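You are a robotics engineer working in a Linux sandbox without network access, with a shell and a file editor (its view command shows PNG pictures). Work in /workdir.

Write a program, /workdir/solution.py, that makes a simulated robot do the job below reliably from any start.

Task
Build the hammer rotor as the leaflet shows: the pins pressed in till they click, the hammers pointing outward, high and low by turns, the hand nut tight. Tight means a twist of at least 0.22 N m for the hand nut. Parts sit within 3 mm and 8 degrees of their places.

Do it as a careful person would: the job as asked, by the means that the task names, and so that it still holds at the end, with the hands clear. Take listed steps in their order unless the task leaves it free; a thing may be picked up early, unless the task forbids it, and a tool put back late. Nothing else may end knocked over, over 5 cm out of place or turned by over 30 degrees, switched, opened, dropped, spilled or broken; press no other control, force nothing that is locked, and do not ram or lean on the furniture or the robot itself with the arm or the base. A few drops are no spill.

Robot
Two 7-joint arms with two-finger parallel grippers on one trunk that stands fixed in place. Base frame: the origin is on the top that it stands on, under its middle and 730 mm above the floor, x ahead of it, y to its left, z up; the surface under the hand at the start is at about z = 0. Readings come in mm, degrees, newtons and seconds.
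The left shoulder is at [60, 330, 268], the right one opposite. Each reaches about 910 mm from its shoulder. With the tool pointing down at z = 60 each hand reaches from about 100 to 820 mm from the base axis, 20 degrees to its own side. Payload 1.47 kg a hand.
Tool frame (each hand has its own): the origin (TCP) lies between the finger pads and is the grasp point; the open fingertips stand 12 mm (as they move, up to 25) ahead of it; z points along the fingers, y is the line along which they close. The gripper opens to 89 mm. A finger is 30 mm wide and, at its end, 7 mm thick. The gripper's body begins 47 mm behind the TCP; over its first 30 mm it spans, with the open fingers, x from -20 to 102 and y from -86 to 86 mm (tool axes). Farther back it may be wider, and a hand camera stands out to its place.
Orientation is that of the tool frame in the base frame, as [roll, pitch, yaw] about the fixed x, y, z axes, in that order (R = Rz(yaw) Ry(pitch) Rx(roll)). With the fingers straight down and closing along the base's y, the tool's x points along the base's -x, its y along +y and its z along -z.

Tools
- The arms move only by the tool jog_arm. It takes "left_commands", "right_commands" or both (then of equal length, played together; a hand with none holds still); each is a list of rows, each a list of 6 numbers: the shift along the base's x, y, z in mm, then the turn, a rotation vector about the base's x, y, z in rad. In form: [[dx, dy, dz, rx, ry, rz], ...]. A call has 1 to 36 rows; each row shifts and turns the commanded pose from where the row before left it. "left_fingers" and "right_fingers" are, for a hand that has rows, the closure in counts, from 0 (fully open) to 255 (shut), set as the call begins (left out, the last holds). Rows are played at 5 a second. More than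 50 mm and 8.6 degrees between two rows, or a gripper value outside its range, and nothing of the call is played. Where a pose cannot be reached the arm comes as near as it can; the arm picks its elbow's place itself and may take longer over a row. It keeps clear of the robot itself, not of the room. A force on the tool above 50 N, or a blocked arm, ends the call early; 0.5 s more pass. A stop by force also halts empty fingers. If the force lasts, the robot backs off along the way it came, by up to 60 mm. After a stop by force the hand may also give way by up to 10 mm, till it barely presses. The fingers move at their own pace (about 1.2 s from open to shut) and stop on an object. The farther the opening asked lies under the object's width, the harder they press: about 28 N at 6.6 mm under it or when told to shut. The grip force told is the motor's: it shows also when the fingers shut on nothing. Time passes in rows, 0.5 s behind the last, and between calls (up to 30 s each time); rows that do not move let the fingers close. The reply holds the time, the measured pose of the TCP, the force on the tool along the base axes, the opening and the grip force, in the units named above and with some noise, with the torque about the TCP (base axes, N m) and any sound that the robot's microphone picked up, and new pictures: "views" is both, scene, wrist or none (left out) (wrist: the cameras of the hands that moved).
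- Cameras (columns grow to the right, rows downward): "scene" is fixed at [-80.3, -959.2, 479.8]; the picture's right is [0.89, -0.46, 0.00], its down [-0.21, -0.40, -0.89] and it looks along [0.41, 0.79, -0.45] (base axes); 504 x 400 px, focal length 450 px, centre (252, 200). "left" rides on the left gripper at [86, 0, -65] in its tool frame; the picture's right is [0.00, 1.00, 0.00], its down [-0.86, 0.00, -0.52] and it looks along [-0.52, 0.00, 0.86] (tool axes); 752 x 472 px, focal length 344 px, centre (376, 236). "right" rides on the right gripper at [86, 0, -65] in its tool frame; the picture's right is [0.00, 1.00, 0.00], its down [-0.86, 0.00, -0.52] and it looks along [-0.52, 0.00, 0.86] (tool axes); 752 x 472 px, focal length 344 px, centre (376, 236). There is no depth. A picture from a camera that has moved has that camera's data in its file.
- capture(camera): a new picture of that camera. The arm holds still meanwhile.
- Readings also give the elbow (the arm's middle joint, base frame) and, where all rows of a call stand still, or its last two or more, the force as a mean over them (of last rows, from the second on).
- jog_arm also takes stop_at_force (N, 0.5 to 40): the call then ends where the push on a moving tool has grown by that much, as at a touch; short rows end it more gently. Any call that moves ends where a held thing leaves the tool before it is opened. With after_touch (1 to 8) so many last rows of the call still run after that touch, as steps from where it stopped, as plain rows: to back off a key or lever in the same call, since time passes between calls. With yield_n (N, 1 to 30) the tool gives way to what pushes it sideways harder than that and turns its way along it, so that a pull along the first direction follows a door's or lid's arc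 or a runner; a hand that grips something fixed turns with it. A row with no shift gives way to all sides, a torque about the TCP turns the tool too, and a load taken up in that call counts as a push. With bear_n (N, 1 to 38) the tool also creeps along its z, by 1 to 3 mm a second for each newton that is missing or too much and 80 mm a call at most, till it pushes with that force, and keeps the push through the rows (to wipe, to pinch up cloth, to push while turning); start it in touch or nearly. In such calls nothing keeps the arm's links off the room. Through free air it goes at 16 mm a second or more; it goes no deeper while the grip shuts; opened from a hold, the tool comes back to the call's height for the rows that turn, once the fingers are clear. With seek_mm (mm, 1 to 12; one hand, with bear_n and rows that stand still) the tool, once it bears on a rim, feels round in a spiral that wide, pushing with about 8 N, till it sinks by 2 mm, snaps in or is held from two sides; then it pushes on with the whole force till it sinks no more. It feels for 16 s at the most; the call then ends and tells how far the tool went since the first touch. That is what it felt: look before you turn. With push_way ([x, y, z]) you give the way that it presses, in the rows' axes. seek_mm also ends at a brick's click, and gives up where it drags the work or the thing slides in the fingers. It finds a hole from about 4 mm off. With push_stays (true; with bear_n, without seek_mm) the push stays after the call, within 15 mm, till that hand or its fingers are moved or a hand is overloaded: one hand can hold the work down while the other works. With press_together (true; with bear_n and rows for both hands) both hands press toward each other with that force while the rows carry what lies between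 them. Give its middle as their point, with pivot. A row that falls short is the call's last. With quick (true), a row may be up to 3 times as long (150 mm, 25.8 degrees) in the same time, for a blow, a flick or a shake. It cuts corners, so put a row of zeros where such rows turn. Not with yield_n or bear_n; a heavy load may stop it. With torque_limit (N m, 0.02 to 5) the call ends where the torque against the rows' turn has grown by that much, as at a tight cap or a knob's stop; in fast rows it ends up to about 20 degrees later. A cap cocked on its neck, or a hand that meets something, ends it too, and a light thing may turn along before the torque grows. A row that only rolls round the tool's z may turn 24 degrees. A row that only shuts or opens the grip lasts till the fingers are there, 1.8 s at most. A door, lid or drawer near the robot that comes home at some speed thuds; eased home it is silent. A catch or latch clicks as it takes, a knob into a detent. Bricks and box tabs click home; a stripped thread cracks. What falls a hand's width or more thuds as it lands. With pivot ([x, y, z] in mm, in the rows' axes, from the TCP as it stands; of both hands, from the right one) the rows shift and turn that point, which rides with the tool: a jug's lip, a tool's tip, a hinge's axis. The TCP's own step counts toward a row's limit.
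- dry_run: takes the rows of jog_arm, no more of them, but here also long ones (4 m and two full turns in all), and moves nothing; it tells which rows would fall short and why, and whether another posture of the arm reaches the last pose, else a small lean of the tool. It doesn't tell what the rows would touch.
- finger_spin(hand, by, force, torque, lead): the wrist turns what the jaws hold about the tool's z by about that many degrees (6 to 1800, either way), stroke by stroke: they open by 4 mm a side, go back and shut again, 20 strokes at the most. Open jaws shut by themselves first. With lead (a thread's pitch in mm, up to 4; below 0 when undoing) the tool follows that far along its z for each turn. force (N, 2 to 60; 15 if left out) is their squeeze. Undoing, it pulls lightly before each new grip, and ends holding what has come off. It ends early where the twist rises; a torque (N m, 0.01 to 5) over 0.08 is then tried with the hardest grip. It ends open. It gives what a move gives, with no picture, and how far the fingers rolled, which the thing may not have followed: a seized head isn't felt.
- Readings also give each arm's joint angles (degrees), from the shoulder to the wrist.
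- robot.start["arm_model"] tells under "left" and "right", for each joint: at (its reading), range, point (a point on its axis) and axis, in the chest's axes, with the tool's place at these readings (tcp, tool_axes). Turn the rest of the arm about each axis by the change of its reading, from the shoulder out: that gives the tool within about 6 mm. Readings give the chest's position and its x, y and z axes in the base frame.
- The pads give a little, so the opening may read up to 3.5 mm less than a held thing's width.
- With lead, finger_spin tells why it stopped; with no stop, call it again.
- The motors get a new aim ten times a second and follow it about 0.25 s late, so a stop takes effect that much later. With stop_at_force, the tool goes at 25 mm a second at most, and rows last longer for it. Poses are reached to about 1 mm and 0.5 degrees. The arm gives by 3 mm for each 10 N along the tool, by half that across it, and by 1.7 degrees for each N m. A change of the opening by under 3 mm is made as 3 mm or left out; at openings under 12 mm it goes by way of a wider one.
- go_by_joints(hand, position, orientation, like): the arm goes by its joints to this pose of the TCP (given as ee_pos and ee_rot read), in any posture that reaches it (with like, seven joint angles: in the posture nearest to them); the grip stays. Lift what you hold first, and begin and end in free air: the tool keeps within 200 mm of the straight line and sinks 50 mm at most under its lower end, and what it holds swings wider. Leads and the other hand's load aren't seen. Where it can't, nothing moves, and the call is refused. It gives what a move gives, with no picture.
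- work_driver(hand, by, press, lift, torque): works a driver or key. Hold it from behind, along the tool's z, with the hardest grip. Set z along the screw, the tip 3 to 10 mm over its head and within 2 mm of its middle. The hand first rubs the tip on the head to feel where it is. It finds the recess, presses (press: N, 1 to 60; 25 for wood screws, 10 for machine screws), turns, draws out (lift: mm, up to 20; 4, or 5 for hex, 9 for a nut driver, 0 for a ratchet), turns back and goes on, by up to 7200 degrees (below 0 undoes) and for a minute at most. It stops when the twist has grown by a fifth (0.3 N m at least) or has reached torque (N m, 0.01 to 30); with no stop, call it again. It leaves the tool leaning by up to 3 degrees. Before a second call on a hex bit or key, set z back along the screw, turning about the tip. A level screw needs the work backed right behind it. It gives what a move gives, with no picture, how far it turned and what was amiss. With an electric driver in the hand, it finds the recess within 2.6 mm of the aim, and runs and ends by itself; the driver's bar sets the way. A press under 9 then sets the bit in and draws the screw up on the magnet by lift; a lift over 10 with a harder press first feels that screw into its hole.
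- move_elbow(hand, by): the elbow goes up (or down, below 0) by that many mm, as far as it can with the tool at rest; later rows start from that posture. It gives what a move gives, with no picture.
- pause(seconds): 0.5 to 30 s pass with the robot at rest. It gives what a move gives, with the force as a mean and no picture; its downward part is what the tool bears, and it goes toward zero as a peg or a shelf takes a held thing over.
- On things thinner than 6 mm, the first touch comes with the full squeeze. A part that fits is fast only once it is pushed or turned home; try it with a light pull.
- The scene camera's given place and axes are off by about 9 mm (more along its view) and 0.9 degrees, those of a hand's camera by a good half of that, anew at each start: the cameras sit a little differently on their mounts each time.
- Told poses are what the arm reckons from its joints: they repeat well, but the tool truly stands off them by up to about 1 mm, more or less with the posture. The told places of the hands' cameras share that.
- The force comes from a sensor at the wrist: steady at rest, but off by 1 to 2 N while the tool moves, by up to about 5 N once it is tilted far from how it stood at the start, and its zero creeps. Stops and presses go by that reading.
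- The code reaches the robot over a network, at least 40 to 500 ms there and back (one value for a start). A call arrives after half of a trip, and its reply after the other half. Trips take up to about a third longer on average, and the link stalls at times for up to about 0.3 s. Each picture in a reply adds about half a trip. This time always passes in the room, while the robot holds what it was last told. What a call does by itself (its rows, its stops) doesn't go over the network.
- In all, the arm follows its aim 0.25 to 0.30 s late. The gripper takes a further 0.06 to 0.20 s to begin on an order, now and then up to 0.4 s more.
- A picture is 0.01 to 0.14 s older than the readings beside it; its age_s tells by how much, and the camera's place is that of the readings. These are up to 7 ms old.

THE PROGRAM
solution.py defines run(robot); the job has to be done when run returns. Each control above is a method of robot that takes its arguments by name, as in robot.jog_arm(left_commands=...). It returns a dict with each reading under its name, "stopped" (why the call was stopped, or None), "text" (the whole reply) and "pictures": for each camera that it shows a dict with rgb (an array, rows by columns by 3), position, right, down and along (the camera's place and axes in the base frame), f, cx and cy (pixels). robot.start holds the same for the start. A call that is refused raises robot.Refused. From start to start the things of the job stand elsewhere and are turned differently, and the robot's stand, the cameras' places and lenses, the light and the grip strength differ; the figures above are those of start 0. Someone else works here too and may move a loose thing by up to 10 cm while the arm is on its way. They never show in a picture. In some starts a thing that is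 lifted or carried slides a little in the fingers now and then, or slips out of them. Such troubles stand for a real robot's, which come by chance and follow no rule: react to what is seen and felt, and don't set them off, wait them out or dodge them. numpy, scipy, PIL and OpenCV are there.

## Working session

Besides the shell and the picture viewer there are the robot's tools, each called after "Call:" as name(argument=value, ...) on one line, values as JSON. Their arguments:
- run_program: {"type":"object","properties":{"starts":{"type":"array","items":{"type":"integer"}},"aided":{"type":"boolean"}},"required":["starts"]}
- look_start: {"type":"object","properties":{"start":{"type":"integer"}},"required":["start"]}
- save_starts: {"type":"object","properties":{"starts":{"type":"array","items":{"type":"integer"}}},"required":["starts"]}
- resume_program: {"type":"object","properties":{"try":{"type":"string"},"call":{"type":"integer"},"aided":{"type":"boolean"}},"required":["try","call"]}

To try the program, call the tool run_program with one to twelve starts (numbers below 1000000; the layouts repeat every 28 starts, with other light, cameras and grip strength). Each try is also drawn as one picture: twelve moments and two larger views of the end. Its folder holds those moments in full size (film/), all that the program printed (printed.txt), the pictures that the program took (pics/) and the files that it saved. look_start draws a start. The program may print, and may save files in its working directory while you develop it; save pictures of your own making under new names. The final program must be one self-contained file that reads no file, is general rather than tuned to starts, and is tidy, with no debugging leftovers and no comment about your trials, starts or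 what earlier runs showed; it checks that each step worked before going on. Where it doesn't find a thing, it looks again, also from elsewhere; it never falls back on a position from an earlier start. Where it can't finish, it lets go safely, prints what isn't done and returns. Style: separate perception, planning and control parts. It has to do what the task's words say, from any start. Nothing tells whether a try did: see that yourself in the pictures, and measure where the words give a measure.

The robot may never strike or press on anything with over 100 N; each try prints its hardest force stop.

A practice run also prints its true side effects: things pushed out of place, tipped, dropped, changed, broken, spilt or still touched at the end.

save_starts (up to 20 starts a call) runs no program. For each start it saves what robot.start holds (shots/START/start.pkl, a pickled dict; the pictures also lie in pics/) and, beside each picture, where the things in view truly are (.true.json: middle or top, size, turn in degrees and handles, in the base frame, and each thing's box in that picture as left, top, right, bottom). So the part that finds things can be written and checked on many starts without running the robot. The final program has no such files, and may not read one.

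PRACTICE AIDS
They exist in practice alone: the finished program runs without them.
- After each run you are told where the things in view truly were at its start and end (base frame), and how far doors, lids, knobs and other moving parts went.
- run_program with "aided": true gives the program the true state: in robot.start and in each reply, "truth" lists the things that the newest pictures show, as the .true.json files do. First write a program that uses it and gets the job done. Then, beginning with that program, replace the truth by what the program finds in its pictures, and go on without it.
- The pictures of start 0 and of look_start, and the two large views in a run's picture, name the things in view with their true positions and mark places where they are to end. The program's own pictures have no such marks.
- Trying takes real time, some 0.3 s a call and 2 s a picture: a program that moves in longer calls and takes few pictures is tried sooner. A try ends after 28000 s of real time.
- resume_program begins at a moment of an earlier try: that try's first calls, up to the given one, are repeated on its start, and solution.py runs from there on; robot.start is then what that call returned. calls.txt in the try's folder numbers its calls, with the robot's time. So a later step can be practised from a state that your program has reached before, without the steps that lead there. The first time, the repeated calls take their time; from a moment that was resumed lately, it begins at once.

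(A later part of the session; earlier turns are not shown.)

```bash
cd /workdir && sed -n 1,400p src/30_planning.py
```

```text
# ======================================================================================
# Planning: what stands where, the order of work, reach, grasps and routes
# ======================================================================================

PIN_FOOT = 6.0
NUT_TRAVEL = 9.0
NUT_PITCH = 1.5

# What parts lie on, and the fingertips may come close to; widened, since heights are known better than places.
FLOORS = {shape: Shape("floor", [solid.widened(2) for solid in shape.solids])
          for shape in (BOARD, RAILS, PEDESTAL, FLANGE)}


@dataclass(eq=False)
class Seat:
    """A place on the rotor for one part, in the hub's frame."""
    shape: Shape
    pose: Pose
    label: str


def leaflet_steps():
    """The seats of each step of the leaflet; hammers lie high and low by turns."""
    def on_pin(k, shape, foot, label, outward=0.0):
        x, y, _ = (PIN_CIRCLE + outward) * level(90 * k)
        return Seat(shape, upright(x, y, foot - shape.bottom, 90 * k), f"{label} {k + 1}")

    steps = [[], [], [], []]
    for k in range(4):
        lower, upper = (SHORT, LONG) if k % 2 else (LONG, SHORT)
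        shelf = FLANGE_TOP + 2 * lower.top
        steps[0].append(on_pin(k, PIN, PIN_FOOT, "pin"))
        steps[1].append(on_pin(k, lower, FLANGE_TOP, "lower spacer"))
        steps[2].append(on_pin(k, HAMMER, shelf, "hammer", HAMMER_HOLE))
        steps[3].append(on_pin(k, upper, shelf + 2 * HAMMER.top, "upper spacer"))
    foot = BOSS_TOP
    for shape in (DISC, WASHER, NUT):
        steps.append([Seat(shape, upright(0, 0, foot - shape.bottom), shape.name)])
        foot += 2 * shape.top
    return [sorted(step, key=lambda seat: seat.pose.p[2]) for step in steps]


def swung(seat, angle, sag=0.0):
    """Pose of a hammer that has swung about its pin, and sagged over the rim of its spacer."""
    return (seat.pose @ upright(-HAMMER_HOLE, 0, 0, angle) @ Pose(np.array([8.0, 0, -4]), about_y(sag))
            @ upright(HAMMER_HOLE - 8, 0, 4))


class World:
    """What is known to stand on the table."""

    def __init__(self, shoulders):
        self.body = [Thing(TRUNK, upright(0, 0, 0))] + [Thing(ARM_FOOT, upright(x, y, 0)) for x, y, _ in shoulders]
        self.fixtures = list(self.body)
        self.parts = []
        self.mounted = {}
        self.rotor = None
        self.table = None
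        self.doubts = []
        self.failed_grasps = []

    def things(self, but=()):
        return [thing for thing in (*self.fixtures, *self.parts, self.rotor) if thing and thing not in but]

    def floors(self):
        return [Thing(FLOORS[thing.shape], thing.pose)
                for thing in self.fixtures + [Thing(FLANGE, self.rotor.pose)] if thing.shape in FLOORS]

    def obstacles(self, but=()):
        """Everything but the floors."""
        members = [Thing(SPINDLE if member.shape is HUB else member.shape, self.rotor.pose @ member.pose)
                   for member in self.rotor.shape.members]
        return [thing for thing in self.things([self.rotor, *but]) if thing.shape not in FLOORS] + members

    def loose(self, shape):
        return [part for part in self.parts if part.shape is shape]

    def floor_gap(self, thing):
        return min(thing.surface()[:, 2].min(), gap(thing, self.floors()))

    def missing(self, shape):
        return PART_COUNTS[shape] - len(self.loose(shape)) - sum(seat.shape is shape for seat in self.mounted)

    def has_failed(self, hand, tool):
        """Whether a grasp much like this one was refused or went wrong."""
        return any(other is hand and length(pose.p - tool.p) < 15 and np.sum(pose.R * tool.R) > 1 + 2 * math.cos(0.3)
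                   for other, pose in self.failed_grasps)

    def rotor_shape(self, but=None):
        return Group("rotor", [Thing(HUB, upright(0, 0, 0))]
                     + [Thing(seat.shape, pose) for seat, pose in self.mounted.items() if seat is not but])

    def mount(self, seat, pose):
        self.mounted[seat] = pose
        self.rotor.shape = self.rotor_shape()


class Kinematics:
    """Model of one arm, for postures with the elbow up."""

    def __init__(self, model, chest):
        self.zero, self.limits = np.radians(model["at"]), np.array(model["range"], float)
        self.points, self.axes = chest.out(model["point"]), np.array([unit(chest.R @ axis) for axis in model["axis"]])
        self.tool = chest @ Pose(np.array(model["tcp"]), np.array(model["tool_axes"]).T)
        self.shoulder = self.points[0]

    def chain(self, angles):
        """The tool's pose and each joint's place and axis at joint angles in rad."""
        link, points, axes = upright(0, 0, 0), [], []
        for point, axis, angle in zip(self.points, self.axes, angles - self.zero):
            points.append(link.out(point))
            axes.append(link.R @ axis)
            R = turn(axis * angle)
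            link = link @ Pose(point - R @ point, R)
        return link @ self.tool, np.array(points), np.array(axes)

    def bearing(self, point):
        return heading(point - self.shoulder)

    def radius(self, point):
        return length((point - self.shoulder)[:2])

    def solve(self, tool):
        """Joint angles for a tool pose, and whether they reach it."""
        side, bearing = np.sign(self.axes[0, 2]), self.bearing(tool.out([0, 0, -240]))
        angles = np.radians([side * bearing, -5, 0, 120, 0, 65, side * wrap(bearing - tool.yaw)])
        for _ in range(25):
            pose, points, axes = self.chain(angles)
            miss = np.concatenate([(tool.p - pose.p) / 300, cv2.Rodrigues(tool.R @ pose.R.T)[0].ravel()])
            if np.abs(miss).max() < 2e-3:
                break
            slopes = np.vstack([np.cross(axes, pose.p - points).T / 300, axes.T]) * [1, 1, 0, 1, 1, 1, 1]
            step = slopes.T @ np.linalg.solve(slopes @ slopes.T + 1e-3 * np.eye(6), miss)
            angles += step * min(1.0, 0.5 / np.abs(step).max())
        angles = np.degrees(angles)
        angles[6] = wrap(angles[6])
        return angles, np.abs(miss).max() < 2e-3

    def posture(self, tool, fixtures=()):
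        """Joint angles for a tool pose, or None if they come near a limit or the forearm near a fixture."""
        angles, reached = self.solve(tool)
        margins = np.array([10, 5, 0, 2, 10, 10, 14])
        if (not reached or angles[3] < 33 or abs(angles[4]) > 100 or angles[5] < 12
                or np.any(angles < self.limits[:, 0] + margins) or np.any(angles > self.limits[:, 1] - margins)):
            return None
        points = self.chain(np.radians(angles))[1]
        links = np.vstack([np.linspace(points[3], points[4], 8), tool.out([[0, 0, -250], [0, 0, -200]])])
        clear = [links[:, 2].min()] + [thing.distance(links).min() for thing in fixtures if thing.shape is LEAFLET]
        return angles if min(clear) > 85 else None

    def roll_between(self, start, goal):
        """Swing of the tool's axis, and the roll about it that keeps the last joint off its ends."""
        lean = swing(start.R[:, 2], goal.R[:, 2])
        roll = heading(((turn(lean) @ start.R).T @ goal.R)[:, 0])
        change = self.solve(goal)[0] - self.solve(start)[0]
        wanted = np.sign(self.axes[6] @ self.tool.R[:, 2]) * (change[6] - change[0])
        return lean, wanted + wrap(roll - wanted)


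def line(start, goal, step=40.0):
    """Poses on the straight way from start to goal, one for each row."""
    twist = np.concatenate([goal.p - start.p, rotvec_of(goal.R @ start.R.T)])
    count = max(1, math.ceil(length(twist[:3]) / step), math.ceil(length(twist[3:]) / 0.1))
    return [start.twisted(twist * k / count) for k in range(1, count + 1)]


def sweep(kinematics, start, goal, round_shoulder):
    """Poses from start to goal, straight or on an arc round the shoulder, rolling the way the wrist allows."""
    lean, roll = kinematics.roll_between(start, goal)
    ends = np.array([[kinematics.radius(pose.p), kinematics.bearing(pose.p), pose.p[2]] for pose in (start, goal)])
    way = length(goal.p - start.p) + round_shoulder * 0.3 * ends[:, 0].max() * math.radians(np.ptp(ends[:, 1]))
    count = max(1, math.ceil(way / 42), math.ceil(math.hypot(roll, math.degrees(length(lean))) / 8.2))
    poses = []
    for share in np.arange(1, count + 1) / count:
        radius, bearing, z = ends[0] + share * (ends[1] - ends[0])
        place = (np.append((kinematics.shoulder + radius * level(bearing))[:2], z) if round_shoulder
                 else start.p + share * (goal.p - start.p))
        poses.append(Pose(place, turn(lean * share) @ start.R @ about_z(roll * share)))
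    return poses


def hand_shape(opening, load=None):
    gripper = gripper_shape(round(opening))
    return Group("hand", [Thing(gripper, upright(0, 0, 0)), load]) if load else gripper


def overhead(hand, tool):
    """The height of the TCP at which the hand and its load pass over every loose thing, wherever it stands."""
    return SHAFT_TOP + 14 - (hand.surface @ tool.R[2]).min()


def route(world, kinematics, start, goal, hand):
    """A free way for a hand shape: up as far as needed, across, and down. None if there is none."""
    things = world.things()
    room = min(12.0, *(gap(Thing(hand, pose), things) - 1 for pose in (start, goal)))
    low = max(overhead(hand, pose) for pose in (start, goal))
    for height, round_shoulder in itertools.product([low] + [z for z in (210, 270, 330, 380) if z > low], (False, True)):
        first, last = (pose.at_height(max(pose.p[2], height)) for pose in (start, goal))
        across = sweep(kinematics, first, last, round_shoulder)
        poses = (line(start, first) if height > start.p[2] + 1 else []) + across
        poses += line(last, goal, 25)
        fine = (pose for a, b in zip([start] + poses, poses) for pose in line(a, b, 22))
        if (all(gap(Thing(hand, pose), things, 15) >= room for pose in fine)
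                and all(kinematics.posture(pose, world.fixtures) is not None for pose in across[::-2])):
            return poses
    return None


def side_up(shape, pose):
    """The same resting pose with the part's z upward, where both its faces are alike."""
    flip = pose.R[2, 2] < 0 and shape not in (PIN, DISC, NUT)
    return Pose(pose.p, pose.R @ about_x(180)) if flip else pose


# Width of each part between the pads, and how far below its top the fingertips reach.
GRIPS = {PIN: (10, 28), LONG: (19.5, 17), SHORT: (19.5, 8), HAMMER: (22, 6.5),
         DISC: (35.5, 12), WASHER: (34, 4), NUT: (40, 11)}
FLOOR_ROOM = 1.2
HOVER = 70.0


@dataclass(eq=False)
class Grasp:
    """A tool pose on a part; inhand is the part's pose in the tool frame."""
    tool: Pose
    inhand: Pose
    width: float
    cost: float = 0.0
    opening: float = 0.0

    @property
    def hover(self):
        return self.tool @ upright(0, 0, -HOVER)


def straight_grasps(part):
    """Grasps from the part's upper face, from which it can go straight onto the rotor."""
    shape, pose = part.shape, side_up(part.shape, part.pose)
    if pose.R[2, 2] < math.cos(math.radians(50)):
        return
    width, depth = GRIPS[shape]
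    if shape is HAMMER:
        choices = [(pose @ upright(0, 0, 0, end), -9, lean, yaw)
                   for end in (0, 180) for lean in (0, 13, 24) for yaw in (0, 180)]
    elif pose.tilt > 12:
        uphill = pose @ upright(0, 0, 0, heading(pose.R[2]))
        choices = [(uphill, shift, 0, yaw) for shift in (0, 4, 7) for yaw in (0, 180)]
    else:
        choices = [(pose @ upright(0, 0, 0, yaw), shift, 0, 0) for yaw in range(0, 360, 15) for shift in (0, -8, 8)]
    for (frame, shift, lean, yaw), lift in itertools.product(choices, (0, 1.3)):
        tips = Pose(np.array([shift, 0, shape.top - depth + lift]), about_y(lean) @ about_z(yaw) @ FINGERS_DOWN)
        tool = frame @ tips @ upright(0, 0, -fingertip(width))
        inhand = tool.inverse() @ (frame if shape is HAMMER else pose)
        yield Grasp(tool, inhand, width, 3 * lift + lean / 3 + 0.8 * abs(shift))


def closing_lines(shape, pose):
    """Yields the level lines along which a part can be pinched: direction, width and points of contact."""
    axis, solid = pose.R[:, 2], shape.solids[0]
    if shape is HAMMER:
        for k in range(3):
            if abs(pose.R[2, k]) < 0.3:
                spans = [[0] if j == k else np.linspace(-1, 1, 7) * min(solid.high[j], 8) for j in range(3)]
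                yield from ((side * pose.R[:, k], 2 * solid.high[k], list(itertools.product(*spans))) for side in (1, -1))
        return
    spine = np.linspace(solid.z0, solid.z1, 41)[:, None] * UP
    if pose.tilt < 5:
        yield from ((level(yaw), GRIPS[shape][0], spine) for yaw in range(0, 360, 15))
        return
    yield from ((side * unit(np.cross(axis, UP)), GRIPS[shape][0], spine) for side in (1, -1))
    if pose.tilt > 80:
        yield from ((side * level(heading(axis)), 2 * shape.top, circle(0.7 * solid.radius, 16)[0]) for side in (1, -1))


def leaning_grasps(world, part):
    """Grasps with the tool leaning about the line of closing, as deep as the floor allows."""
    shape, pose = part.shape, side_up(part.shape, part.pose)
    floors = [thing for thing in world.floors() if thing.distance(pose.p) < 70]
    for closing, width, contacts in closing_lines(shape, pose):
        contacts, tip = pose.out(contacts), fingertip(width)
        sideways = unit(np.cross(closing, UP))
        plumb = np.column_stack([-sideways, closing, np.cross(closing, sideways)])
        tips = np.array(list(itertools.product(np.linspace(-PAD_HALF_WIDTH, PAD_HALF_WIDTH, 13),
                                               np.array([-1, 1]) * (width / 2 + 5), [tip, tip - 6])))
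        for lean in range(-55, 56, 5):
            R, grasps = plumb @ about_y(lean), []
            for shift in (-20, 0, 20) if shape is PIN else range(-12, 13, 3):
                lag = PAD_HALF_WIDTH * np.sign(R[2, 0]) * R[:, 0] * (shape is PIN and pose.tilt > 45 and abs(lean) > 15)
                tool = Pose(contacts.mean(0) + shift * sideways + lag - tip * R[:, 2], R)
                sinks = np.arange(8, -12, -0.5) if shape is not DISC else np.array([5.5 - 15.5 * abs(R[2, 0])])
                trials = tool.out(tips) - sinks[:, None, None] * UP
                room = np.min([trials[..., 2]] + [floor.distance(trials) for floor in floors], axis=(0, 2))
                tool = tool.raised(-sinks[np.argmax(room > FLOOR_ROOM)])
                x, _, z = tool.into(contacts).T
                held = np.clip(np.minimum(PAD_HALF_WIDTH - np.abs(x), tip - z) / 3, 0, 1).mean()
                held *= 11 if shape is PIN and width < PIN.top else 1
                if held > 0.3 and room.max() > FLOOR_ROOM:
                    cost = 25 * (1 - min(held, 0.8)) + (lean / 20) ** 2 + abs(shift) / 50
                    grasps.append(Grasp(tool, tool.inverse() @ pose, width, cost))
            yield from dict.fromkeys(grasps[:1] + sorted(grasps, key=lambda grasp: grasp.cost)[:1] + grasps[-1:])


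def fit_fingers(world, part, grasp):
    """The grasp with the opening that leaves most room, and dearer if that is little; None if too little."""
    if world.floor_gap(Thing(hand_shape(grasp.width), grasp.tool)) < FLOOR_ROOM - 0.5:
        return None
    obstacles, options = world.obstacles([part]), []
    for play in (8.0, 4.0):
        hand = hand_shape(min(grasp.width + 2 * play, WIDEST))
        room = min(gap(Thing(hand, grasp.tool @ upright(0, 0, -back)), obstacles, 12) for back in (0, 25, HOVER))
        room *= world.floor_gap(Thing(hand, grasp.tool)) > FLOOR_ROOM - 0.5
        options.append((min(room, 1.5 * play), play))
        if room > 6:
            break
    room, play = max(options)
    return replace(grasp, cost=grasp.cost + 12 - room, opening=min(grasp.width + 2 * play, WIDEST)) if room > 2 else None


def with_room(world, part, options):
    """Yields the (cost, hand, grasp, ...) options that the fingers fit, cheapest first, without their cost."""
    fitted = []
    for cost, hand, grasp, *rest in sorted(options, key=lambda option: option[0]) + [(math.inf, None, None)]:
        fitted.sort(key=lambda option: option[0])
        while fitted and fitted[0][0] <= cost:
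            yield fitted.pop(0)[1:]
        if grasp and not world.has_failed(hand, grasp.tool) and (roomy := fit_fingers(world, part, grasp)):
            fitted.append((cost + roomy.cost - grasp.cost, hand, roomy, *rest))


def entry_height(seat):
    """How far above its seat a part first meets the rotor."""
    tip = {PIN: FLANGE_TOP, DISC: SHAFT_TOP, WASHER: SHAFT_TOP, NUT: SHAFT_TOP}.get(seat.shape, PIN_FOOT + 2 * PIN.top)
    return tip - (seat.pose.p[2] + seat.shape.bottom)


def tool_at_seat(world, seat, spin, inhand):
    return world.rotor.pose @ seat.pose @ upright(0, 0, 0, spin) @ inhand.inverse()


def over_seat(tool, seat):
    """The tool pose from which the seat is looked at, with the part above the top of the rotor."""
    return tool.raised(SHAFT_TOP + 16 - (seat.pose.p[2] + seat.shape.bottom))


def choose_spin(world, kinematics, seat, inhand, wrist):
    """The turn of a held part about its axis that suits the hand best at the seat; None if none does."""
    hand, options = hand_shape(GRIPS[seat.shape][0] + 10), []
    for spin in range(0, 360, {HAMMER: 360, DISC: 90}.get(seat.shape, 10)):
        tool = tool_at_seat(world, seat, spin, inhand)
        if (angles := kinematics.posture(tool, world.fixtures)) is not None:
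            outward = world.rotor.pose.R @ (seat.pose.p * [1, 1, 0]) / PIN_CIRCLE
            cost = abs(angles[6] - wrist) / 100 + max(abs(angles[6]) - 125, 0) / 8 - 2 * outward @ tool.R[:, 0]
            options.append((cost, spin, tool))
    best = (math.inf, None)
    for cost, spin, tool in sorted(options, key=lambda option: option[0]):
        if cost >= best[0]:
            break
        room = gap(Thing(hand, tool.raised(3)), world.things(), 4) * (lowest(hand, tool) > 10)
        cost += 4 - room
        if room > 2 and cost < best[0] and kinematics.posture(over_seat(tool, seat), world.fixtures) is not None:
            best = (cost, spin)
    return best[1]


def reachable(world, kinematics, grasp):
    """Whether the arm can come in to the grasp and lift off from it."""
    return all(kinematics.posture(pose, world.fixtures) is not None
               for pose in (grasp.tool, grasp.hover, grasp.tool.raised(40)))


def plan_fetch(world, hands, part, seat):
    """Yields (hand, grasp), best first, with which the part can be taken straight to its seat."""
    options, grasps = [], straight_grasps(part)
    if part.shape is PIN and part.pose.tilt > 45:
        grasps = [grasp for grasp in leaning_grasps(world, part)
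                  if grasp.inhand.R[2, 2] < -0.6 and grasp.inhand.into([0, 0, fingertip(grasp.width)])[2] > -15]
    for hand, grasp in itertools.product(hands, grasps):
        if (angles := hand.kinematics.posture(grasp.tool, world.fixtures)) is not None:
            reach = max(hand.kinematics.radius(thing.pose.p) for thing in (part, world.rotor))
            strain = abs(angles[6]) / 90 + max(abs(angles[6]) - 110, 0) / 5 + max(reach - 500, 0) / 15 + 3 * hand.parked
            options.append((grasp.cost + strain, hand, grasp, angles[6]))
    refused = dict.fromkeys(hands, 0)
    for hand, grasp, wrist in with_room(world, part, options):
        if refused[hand] < 6 and not world.has_failed(hand, grasp.tool) and reachable(world, hand.kinematics, grasp):
            if choose_spin(world, hand.kinematics, seat, grasp.inhand, wrist) is not None:
                yield hand, grasp
            else:
                refused[hand] += 1


# How far from upright a part may be let go and still come to rest on its face.
TIPPING = {SHORT: 40, HAMMER: 25, WASHER: 40, NUT: 30, DISC: 5, LONG: 0, PIN: 0}


def best_release(shape, inhand, width):
    """How to set a held part down: cost, the tool's lean, the part's height, and whether it ends upright."""
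    fingers, options = finger_shape(width).surface, []
    exact = math.degrees(math.atan2(inhand.R[0, 2], -inhand.R[2, 2]))
    for lean in (*range(-55, 56, 5), wrap(exact, 180)):
        R = FINGERS_DOWN @ about_y(lean)
```

```bash
cd /workdir && sed -n 401,545p src/30_planning.py; cat src/40_control.py
```

```text
        pose = side_up(shape, Pose(np.zeros(3), R @ inhand.R))
        stands = pose.R[2, 2] > 0 and pose.tilt < TIPPING[shape] + 1.5
        if abs(lean) <= 56 and (stands or pose.tilt > 86):
            foot = -pose.out(shape.surface)[:, 2].min()
            fall = max(0.0, 0.8 - ((fingers - inhand.p) @ R[2]).min() - foot)
            if fall < (3.0 if TIPPING[shape] or not stands else 0.8):
                options.append((2 * fall + pose.tilt / 10 * stands + (lean / 25) ** 2, lean, foot + fall, stands))
    return min(options, key=lambda option: option[0] + 100 * (not option[3]), default=None)


def free_spots(world, kinematics, shape, near, but=()):
    """Places with room to set a part down and to take it up again, the handiest first."""
    if shape is PIN:
        for rack in (thing for thing in world.fixtures if thing.shape is SOCKETS):
            for point in rack.pose.out([(x, y, BOARD_TOP) for x, y in SOCKET_PLACES]):
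                if all(part.distance(point + 20 * UP) > 8 for part in world.parts if part not in but):
                    yield point
        return
    points = np.append(kinematics.shoulder[:2], 0) + grid(560, 20)
    points = points[(points[:, 0] > 190) & (np.linalg.norm(points[:, :2] - kinematics.shoulder[:2], axis=1) > 270)]
    room = np.full(len(points), 90.0)
    for thing in world.things(but):
        if thing.shape is BOARD:
            beyond = (np.abs(thing.pose.into(points)[:, :2]) - BOARD.solids[0].high[:2]).max(1)
            points[beyond < 0, 2] = BOARD_TOP
            room = np.minimum(room, np.abs(beyond) + 15)
        else:
            room = np.minimum(room, thing.distance(points * [1, 1, 0] + 14 * UP) - 40 * (thing is world.rotor))
    cost = np.linalg.norm(points - near, axis=1) + 0.5 * np.linalg.norm(points - world.rotor.pose.p, axis=1) - 6 * room
    taken = []
    for k in np.argsort(cost):
        point = points[k]
        if (room[k] > shape.extent + 28 and all(length(point - other) > 45 for other in taken)
                and (point[2] > 0 or world.table.is_bare(point, shape.extent + 15))):
            taken.append(point)
            yield point


def plan_set_down(world, kinematics, load, width, start, but=()):
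    """Yields tool poses at which a held part rests on a free spot."""
    if not (release := best_release(load.shape, load.pose, width)):
        return
    _, lean, height, stands = release
    hand, wrist = hand_shape(width + 16), kinematics.solve(start)[0][6]
    spots = free_spots(world, kinematics, load.shape if stands or load.shape is not PIN else HAMMER, start.p, but)
    for spot in itertools.islice(spots, 8):
        options = []
        for yaw in range(0, 360, 15):
            R = about_z(yaw) @ FINGERS_DOWN @ about_y(lean)
            tool = Pose(spot + height * UP - R @ load.pose.p, R)
            if (angles := kinematics.posture(tool, world.fixtures)) is not None:
                options.append((abs(angles[4]) / 20 + abs(angles[5] - 80) / 25 + abs(angles[6] - wrist) / 90
                                + max(abs(angles[6]) - 120, 0) / 10, tool))
        for _, tool in sorted(options, key=lambda option: option[0]):
            ways = (tool, tool.raised(40), tool @ upright(0, 0, -40))
            if (all(gap(Thing(hand, pose), world.obstacles(but), 10) > 6 for pose in ways)
                    and world.floor_gap(Thing(hand, tool)) > 0 and reachable(world, kinematics, Grasp(tool, load.pose, width))):
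                yield tool


def plan_restage(world, hands, part):
    """Yields (hand, grasp), best first, with which the part can be set down better than it lies."""
    options = []
    for grasp in leaning_grasps(world, part):
        if release := best_release(part.shape, grasp.inhand, grasp.width):
            for hand in hands:
                outward = level(hand.kinematics.bearing(part.pose.p))
                wrist = hand.kinematics.radius(grasp.tool.out([0, 0, -247]))
                strain = 6 * abs(np.cross(outward, grasp.tool.R[:, 2])[2]) + ((wrist - 450) / 150) ** 2
                if 170 < wrist < 725:
                    options.append((grasp.cost + release[0] + 100 * (not release[3]) + strain, hand, grasp))
    for _, hand, grasp in sorted(options, key=lambda option: option[0]):
        if (not world.has_failed(hand, grasp.tool) and reachable(world, hand.kinematics, grasp)
                and (grasp := fit_fingers(world, part, grasp))):
            load = Thing(part.shape, grasp.inhand)
            if next(plan_set_down(world, hand.kinematics, load, grasp.width, grasp.tool, [part]), None):
                yield hand, grasp


def plan_swing(world, kinematics, seat):
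    """Tool poses that take a hammer by its outer end and swing it outward; None if the arm cannot."""
    error = wrap(world.mounted[seat].yaw - seat.pose.yaw)
    for yaw in (180, 0):
        hold = Pose(np.array([20, 0, fingertip(GRIPS[HAMMER][0]) - 6]), about_z(yaw) @ FINGERS_DOWN)
        arc = [world.rotor.pose @ swung(seat, angle) @ hold for angle in np.linspace(error, 0, int(abs(error) / 3) + 2)]
        others = world.things([world.rotor]) + [Thing(world.rotor_shape(but=seat), world.rotor.pose)]
        if all(kinematics.posture(tool, world.fixtures) is not None and gap(Thing(hand_shape(38), tool), others, 4) > 2
               for tool in arc):
            return arc
    return None


def plan_stroke(world, kinematics, nut):
    """The tool pose on the nut at which the longest free clockwise stroke begins, and that stroke's angle."""
    width, depth = GRIPS[NUT]
    place, middle = nut.p + (NUT.top - depth + fingertip(width)) * UP, kinematics.bearing(nut.p)
    tools = [Pose(place, about_z(middle - angle) @ FINGERS_DOWN) for angle in range(-160, 161, 10)]

    def is_free(tool):
        return (kinematics.posture(tool, world.fixtures) is not None
                and gap(Thing(hand_shape(width + 10), tool), world.things([world.rotor])) > 15)

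    run = max((list(run) for free, run in itertools.groupby(tools, is_free) if free), key=len, default=tools[:1])
    return run[0], 10 * (len(run) - 1)


def plan_views(world, kinematics, point, distance, count, slant=30, skew=0):
    """Up to count tool poses from which the hand camera sees a point, from sides as different as can be."""
    options, hand = [], hand_shape(WIDEST)
    for bearing in range(0, 360, 20):
        for extra, lean in ((0, 0), (0, 20), (15, 0), (20, -25)):
            camera = point + distance * about_z(bearing) @ about_y(slant + extra) @ UP
            R = about_z(bearing + 180 + skew) @ about_y(lean) @ FINGERS_DOWN
            tool = Pose(camera - R @ HAND_CAMERA, R)
            angles = kinematics.posture(tool, world.fixtures)
            if (angles is not None and abs(angles[6]) < 150 and gap(Thing(hand, tool), world.things(), 25) > 22
                    and not any(thing.hides([point + 10 * UP], camera)[0] for thing in world.fixtures)):
                options.append((bearing, angles[6], extra + abs(lean), tool))
                break
    chosen = []
    while options and len(chosen) < count:
        best = max(options, key=lambda option: min([abs(wrap(option[0] - other[0])) for other in chosen] + [110])
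                   - option[2] - abs(option[1]) / 10)
        chosen.append(best)
        options.remove(best)
    return [option[3] for option in sorted(chosen, key=lambda option: option[1])]


def survey_poses(kinematics, second_look):
    """Tool poses, high above everything, from which one hand sees its half of the table."""
    first = ((330, 590, 0, 22), (500, 520, 0, 22), (330, 330, 0, 22), (500, 260, 0, 22),
             (640, 190, 60, 0), (575, 135, 90, 22), (490, 60, 0, 22), (290, 90, 0, 22))
    second = ((280, 680, -20, 5), (440, 620, -40, 10), (580, 400, -70, 10), (390, 400, 0, 5),
              (430, 160, 80, 10), (540, 10, 130, 5), (330, 170, 10, 5), (270, 0, 30, 5))
    side = np.sign(kinematics.shoulder[1])
    for x, y, yaw, lean in second if second_look else first:
        R = about_z(180 + side * yaw) @ about_y(lean) @ FINGERS_DOWN
        yield Pose(np.array([x, side * y, 440.0]) - R @ HAND_CAMERA, R)


def rest_pose(kinematics):
    bearing = 55 * np.sign(kinematics.shoulder[1])
    return Pose(kinematics.shoulder + 330 * level(bearing), about_z(bearing + 180) @ FINGERS_DOWN).at_height(370)



# ======================================================================================
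# Control: moving the hands, and the skills that work by touch
# ======================================================================================

TIGHT = 0.22
DEEPEST = 8.0


class Mishap(Exception):
    """A step did not go as meant; it may be tried again."""


class Hand:
    """One arm with its gripper and camera. aim is the commanded pose, pose the measured one."""

    def __init__(self, robot, side):
        self.robot, self.side = robot, side
        chest = Pose(np.array(robot.start["chest position"]), np.array(robot.start["chest axes"]).T)
        self.kinematics = Kinematics(robot.start["arm_model"][side], chest)
        self.mount = Mount()
        self.load, self.load_width = None, 0.0
        self.parked = self.heard_click = False
        self.read(robot.start)
        self.aim = self.pose

    def read(self, reply):
        self.pose = Pose(np.array(reply[f"{self.side}_ee_pos"], float),
                         Rotation.from_euler("xyz", reply[f"{self.side}_ee_rot"], degrees=True).as_matrix())
        self.angles = np.array(reply[f"{self.side}_joint angles"])
        self.elbow = np.array(reply[f"{self.side}_elbow"])
        self.upward_force, self.twist = reply[f"{self.side}_force"][2], reply[f"{self.side}_torque"][2]
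        self.opening = reply[f"{self.side}_grip_width"]
        self.stopped = reply["stopped"]
        self.heard_click |= any(sound in reply["text"].partition("heard:")[2] for sound in ("snap", "click"))
        if self.opening < 2:
            self.load = None

    def ask(self, control, **arguments):
        try:
            return getattr(self.robot, control)(**arguments)
        except self.robot.Refused as refusal:
            raise Mishap(f"the robot refused a move: {refusal}") from refusal

    def jog(self, rows, opening=None, **options):
        if opening is not None:
            options[f"{self.side}_fingers"] = round(255 * (1 - min(max(opening / WIDEST, 0), 1)))
        reply = self.ask("jog_arm", **{f"{self.side}_commands": rows}, **options)
        self.read(reply)
        return reply

    def rows(self, poses):
        return [[*map(float, b.p - a.p), *map(float, rotvec_of(b.R @ a.R.T))] for a, b in zip([self.aim] + poses, poses)]

    def play(self, poses, opening=None, strained=False, **options):
        """Moves through the poses, one a row; returns whether it got to their end without a stop.

        A strained hand holds on to something that bends the arm, so that its reading tells nothing of its aim.
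        """
        self.parked = False
        for first in range(0, len(poses), 36):
            batch = poses[first:first + 36]
            way = unit(batch[-1].p - self.aim.p)
            self.jog(self.rows(batch), opening, **options)
            self.aim = batch[-1]
            if self.stopped:
                on_line = self.aim.shifted(way * (way @ (self.pose.p - self.aim.p)))
                self.aim = self.pose if "the measured one" in self.stopped else on_line
            if not strained:
                self.follow_reading(trust=1.0 if "bear_n" in options else 0.0 if self.stopped else 0.4)
            if self.stopped:
                return False
        return True

    def follow_reading(self, trust):
        """Draws the reckoned aim toward the measured pose, wholly where the arm fell short of it."""
        miss = np.concatenate([self.pose.p - self.aim.p, rotvec_of(self.pose.R @ self.aim.R.T)])
        short = length(miss[:3]) > (1.8 if trust else 3) or length(miss[3:]) > 0.03
        self.aim = self.aim.twisted(miss * (1.0 if short else trust))

    def can_play(self, poses, onward=()):
        """Asks the robot whether the arm can follow the poses, and go on to the onward ones."""
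        sparse = poses[::-max(3, len(poses) // 30 + 1)][::-1] + list(onward)
        return "fall short" not in self.ask("dry_run", **{f"{self.side}_commands": self.rows(sparse)})["text"]

    def move(self, goal, step=25.0, **options):
        return self.play(line(self.aim, goal, step), **options)

    def feel_to(self, goal, force, speed=20.0):
        """Moves until the push has grown by that force; returns whether it touched something."""
        return not self.move(goal, max(speed / 5, length(goal.p - self.aim.p) / 35), stop_at_force=force)

    def above(self, tool):
        return self.pose.p[2] - tool.p[2]

    def set_opening(self, opening):
        self.jog([[0.0] * 6], opening)

    def look(self):
        reply = self.jog([[0.0] * 6], views="wrist")
        return View(reply["pictures"][self.side], self.mount, self.pose, self.opening)

    def held(self):
        """The load in the base frame, as a list of one thing or none."""
        return [Thing(self.load.shape, self.pose @ self.load.pose)] if self.load else []

    def go_by_joints(self, goal):
        """Goes to a pose in free air, and into the posture that the plans assume."""
        self.read(self.ask("go_by_joints", hand=self.side, position=goal.p.tolist(),
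                           orientation=Rotation.from_matrix(goal.R).as_euler("xyz", degrees=True).tolist(),
                           like=self.kinematics.solve(goal)[0].tolist()))
        self.aim = goal
        self.follow_reading(0.3)


class Crew:
    """Both hands. One works at a time, on planned routes, while the other rests out of its way."""

    def __init__(self, robot):
        self.hands = [Hand(robot, side) for side in ("right", "left")]
        self.world = World([hand.kinematics.shoulder for hand in self.hands])

    def nearest_first(self, point):
        return sorted(self.hands, key=lambda hand: hand.kinematics.radius(point) + 80 * hand.parked)

    def unwind(self, hand):
        """Lifts the hand over everything and brings its arm into the resting posture."""
        rest = rest_pose(hand.kinematics)
        hand.move(hand.aim.at_height(rest.p[2]))
        hand.go_by_joints(rest)
        hand.parked = True

    def playable_route(self, hand, goal, opening, onward):
        shape = hand_shape(hand.opening if opening is None else opening, hand.load)
        poses = route(self.world, hand.kinematics, hand.aim, goal, shape)
        return poses if poses and hand.can_play(poses, onward) else None

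    def travel(self, hand, goal, opening=None, onward=()):
        """Takes the hand to the goal; False if there is no way there, or on to the onward poses."""
        poses = self.playable_route(hand, goal, opening, onward)
        if not hand.parked and not hand.load and (poses is None or hand.elbow[2] < 300):
            self.unwind(hand)
            poses = self.playable_route(hand, goal, opening, onward)
        if poses and (not hand.play(poses, opening) or length(hand.pose.p - goal.p) > 5):
            raise Mishap(f"the {hand.side} arm did not arrive: {hand.stopped or 'it fell short'}")
        return bool(poses)

    def park(self, hand):
        if not hand.parked and not self.travel(hand, rest_pose(hand.kinematics)):
            raise Mishap(f"the {hand.side} arm has no way to its resting place")
        hand.parked = True

    def go(self, hand, goal, opening=None, onward=()):
        """Like travel, once the other arm is out of the way."""
        for other in self.hands:
            if other is not hand:
                self.park(other)
        return self.travel(hand, goal, opening, onward)

    def look_from(self, hand, poses):
        """A view from each of the poses that the arm can get to."""
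        return [hand.look() for pose in poses if self.go(hand, pose, None if hand.load else 0)]


def reach_in(hand, tool):
    """Feels its way to a tool pose with the fingers open."""
    if hand.feel_to(tool, 6):
        if length(hand.pose.p - tool.p) > 2.5:
            raise Mishap("the fingers met something on their way in")
        hand.move(hand.aim.raised(FLOOR_ROOM))


def close_on(hand, width):
    """Closes the fingers on a thing of that width."""
    opening = hand.opening
    hand.set_opening(0)
    if not width - 3.5 < (found := hand.opening) < width + 2:
        hand.set_opening(opening)
        raise Mishap(f"the fingers closed to {found:.0f} mm instead of {width:.0f} mm")


def release(hand, back):
    """Opens the fingers a little and draws them back along the tool by so far."""
    hand.load = None
    hand.set_opening(max(hand.opening, hand.load_width) + 10)
    hand.move(hand.aim @ upright(0, 0, -back), 15)


def lower_onto(hand, tool, entry, enough):
    """Lowers the load past an entry so far above the tool pose; returns whether it came near enough."""
    if hand.feel_to(tool.raised(entry + 5), 6, 25) and hand.above(tool) > entry + 8:
        return False
    for force in (7, 11):
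        if hand.load and hand.above(tool) > min(enough, 2.5):
            hand.feel_to(tool.raised(-6), force, 12)
    if hand.load and hand.above(tool) > max(enough, entry - 4):
        hand.play([hand.aim] * 2, bear_n=8, seek_mm=4, push_way=[0, 0, -1])
        if hand.load and enough < hand.above(tool) < entry:
            hand.feel_to(hand.aim.at_height(tool.p[2] - 6), 9, 12)
    return -DEEPEST < hand.above(tool) < enough


def press_pin(hand, top):
    """Presses on a pin with the shut fingertips until it clicks; top is where its upper end belongs."""
    tool = Pose(top + fingertip(0) * UP, about_z(hand.aim.yaw + 180) @ FINGERS_DOWN)
    hand.move(tool.raised(14))
    hand.set_opening(0)
    for force in (22, 32, 39):
        hand.feel_to(tool.raised(-22), force, 6)
        if hand.heard_click:
            break
    home = hand.heard_click or abs(hand.above(tool)) < 0.8
    hand.move(tool.raised(40))
    return home


def screwed(tool, angle):
    """The tool pose after a clockwise turn that follows the nut's thread."""
    return tool @ upright(0, 0, NUT_PITCH * angle / 360, angle)


def turn_tight(hand, tool, idle_force, idle_twist):
    """Turns a nut that resists in small steps, bearing on it to keep the hub still; returns the twist withstood."""
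    twists, withstood, depth = [], 0.0, 0.0
    for angle in range(3, 49, 3):
        missing = 3 + angle / 8 - (hand.upward_force - idle_force)
        depth = min(depth + np.clip(missing / 4, -0.5, 1.0), 5.0)
        if not hand.play([tool @ upright(0, 0, depth, step) for step in (angle - 1.5, angle, angle, angle)], strained=True):
            break
        twists.append(hand.twist - idle_twist)
        if len(twists) >= 3:
            withstood = max(withstood, np.median(twists[-3:]))
            if withstood > 1.4 * TIGHT or (len(twists) > 4 and withstood < 0.35 * TIGHT):
                break
    return withstood


def screw_down(hand, tool, stroke, travel):
    """Runs the nut between the open fingers down by up to so far, stroke by stroke; returns the twist withstood."""
    end, resists, twists = tool.p[2] - travel, False, [0.0]
    while True:
        idle = hand.upward_force, hand.twist
        close_on(hand, GRIPS[NUT][0])
        if resists:
            twist = turn_tight(hand, tool, *idle)
            angle, resists = wrap(tool.yaw - hand.aim.yaw), twist > 0.5 * TIGHT
            twists += [twist] * int(resists)
        else:
            angle, wrist = stroke, hand.angles[6]
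            poses = [screwed(tool, step) for step in np.linspace(0, stroke, math.ceil(stroke / 22) + 1)[1:]]
            if not hand.play(poses, strained=True, torque_limit=0.5 * TIGHT):
                rolled = abs(hand.angles[6] - wrist)
                angle = rolled + wrap(tool.yaw - hand.pose.yaw - rolled)
            resists = bool(hand.stopped) or hand.twist - idle[1] > 0.5 * TIGHT
        hand.set_opening(GRIPS[NUT][0] + 10)
        hand.follow_reading(0.4)
        tool = tool.raised(-NUT_PITCH * angle / 360)
        if max(twists) > 1.3 * TIGHT or len(twists) > 3 or tool.p[2] < end:
            return max(twists)
        if not hand.play([tool @ upright(0, 0, 0, back) for back in np.linspace(angle, 0, math.ceil(abs(angle) / 22) + 1)]):
            raise Mishap(f"the hand was stopped at the nut: {hand.stopped}")
```

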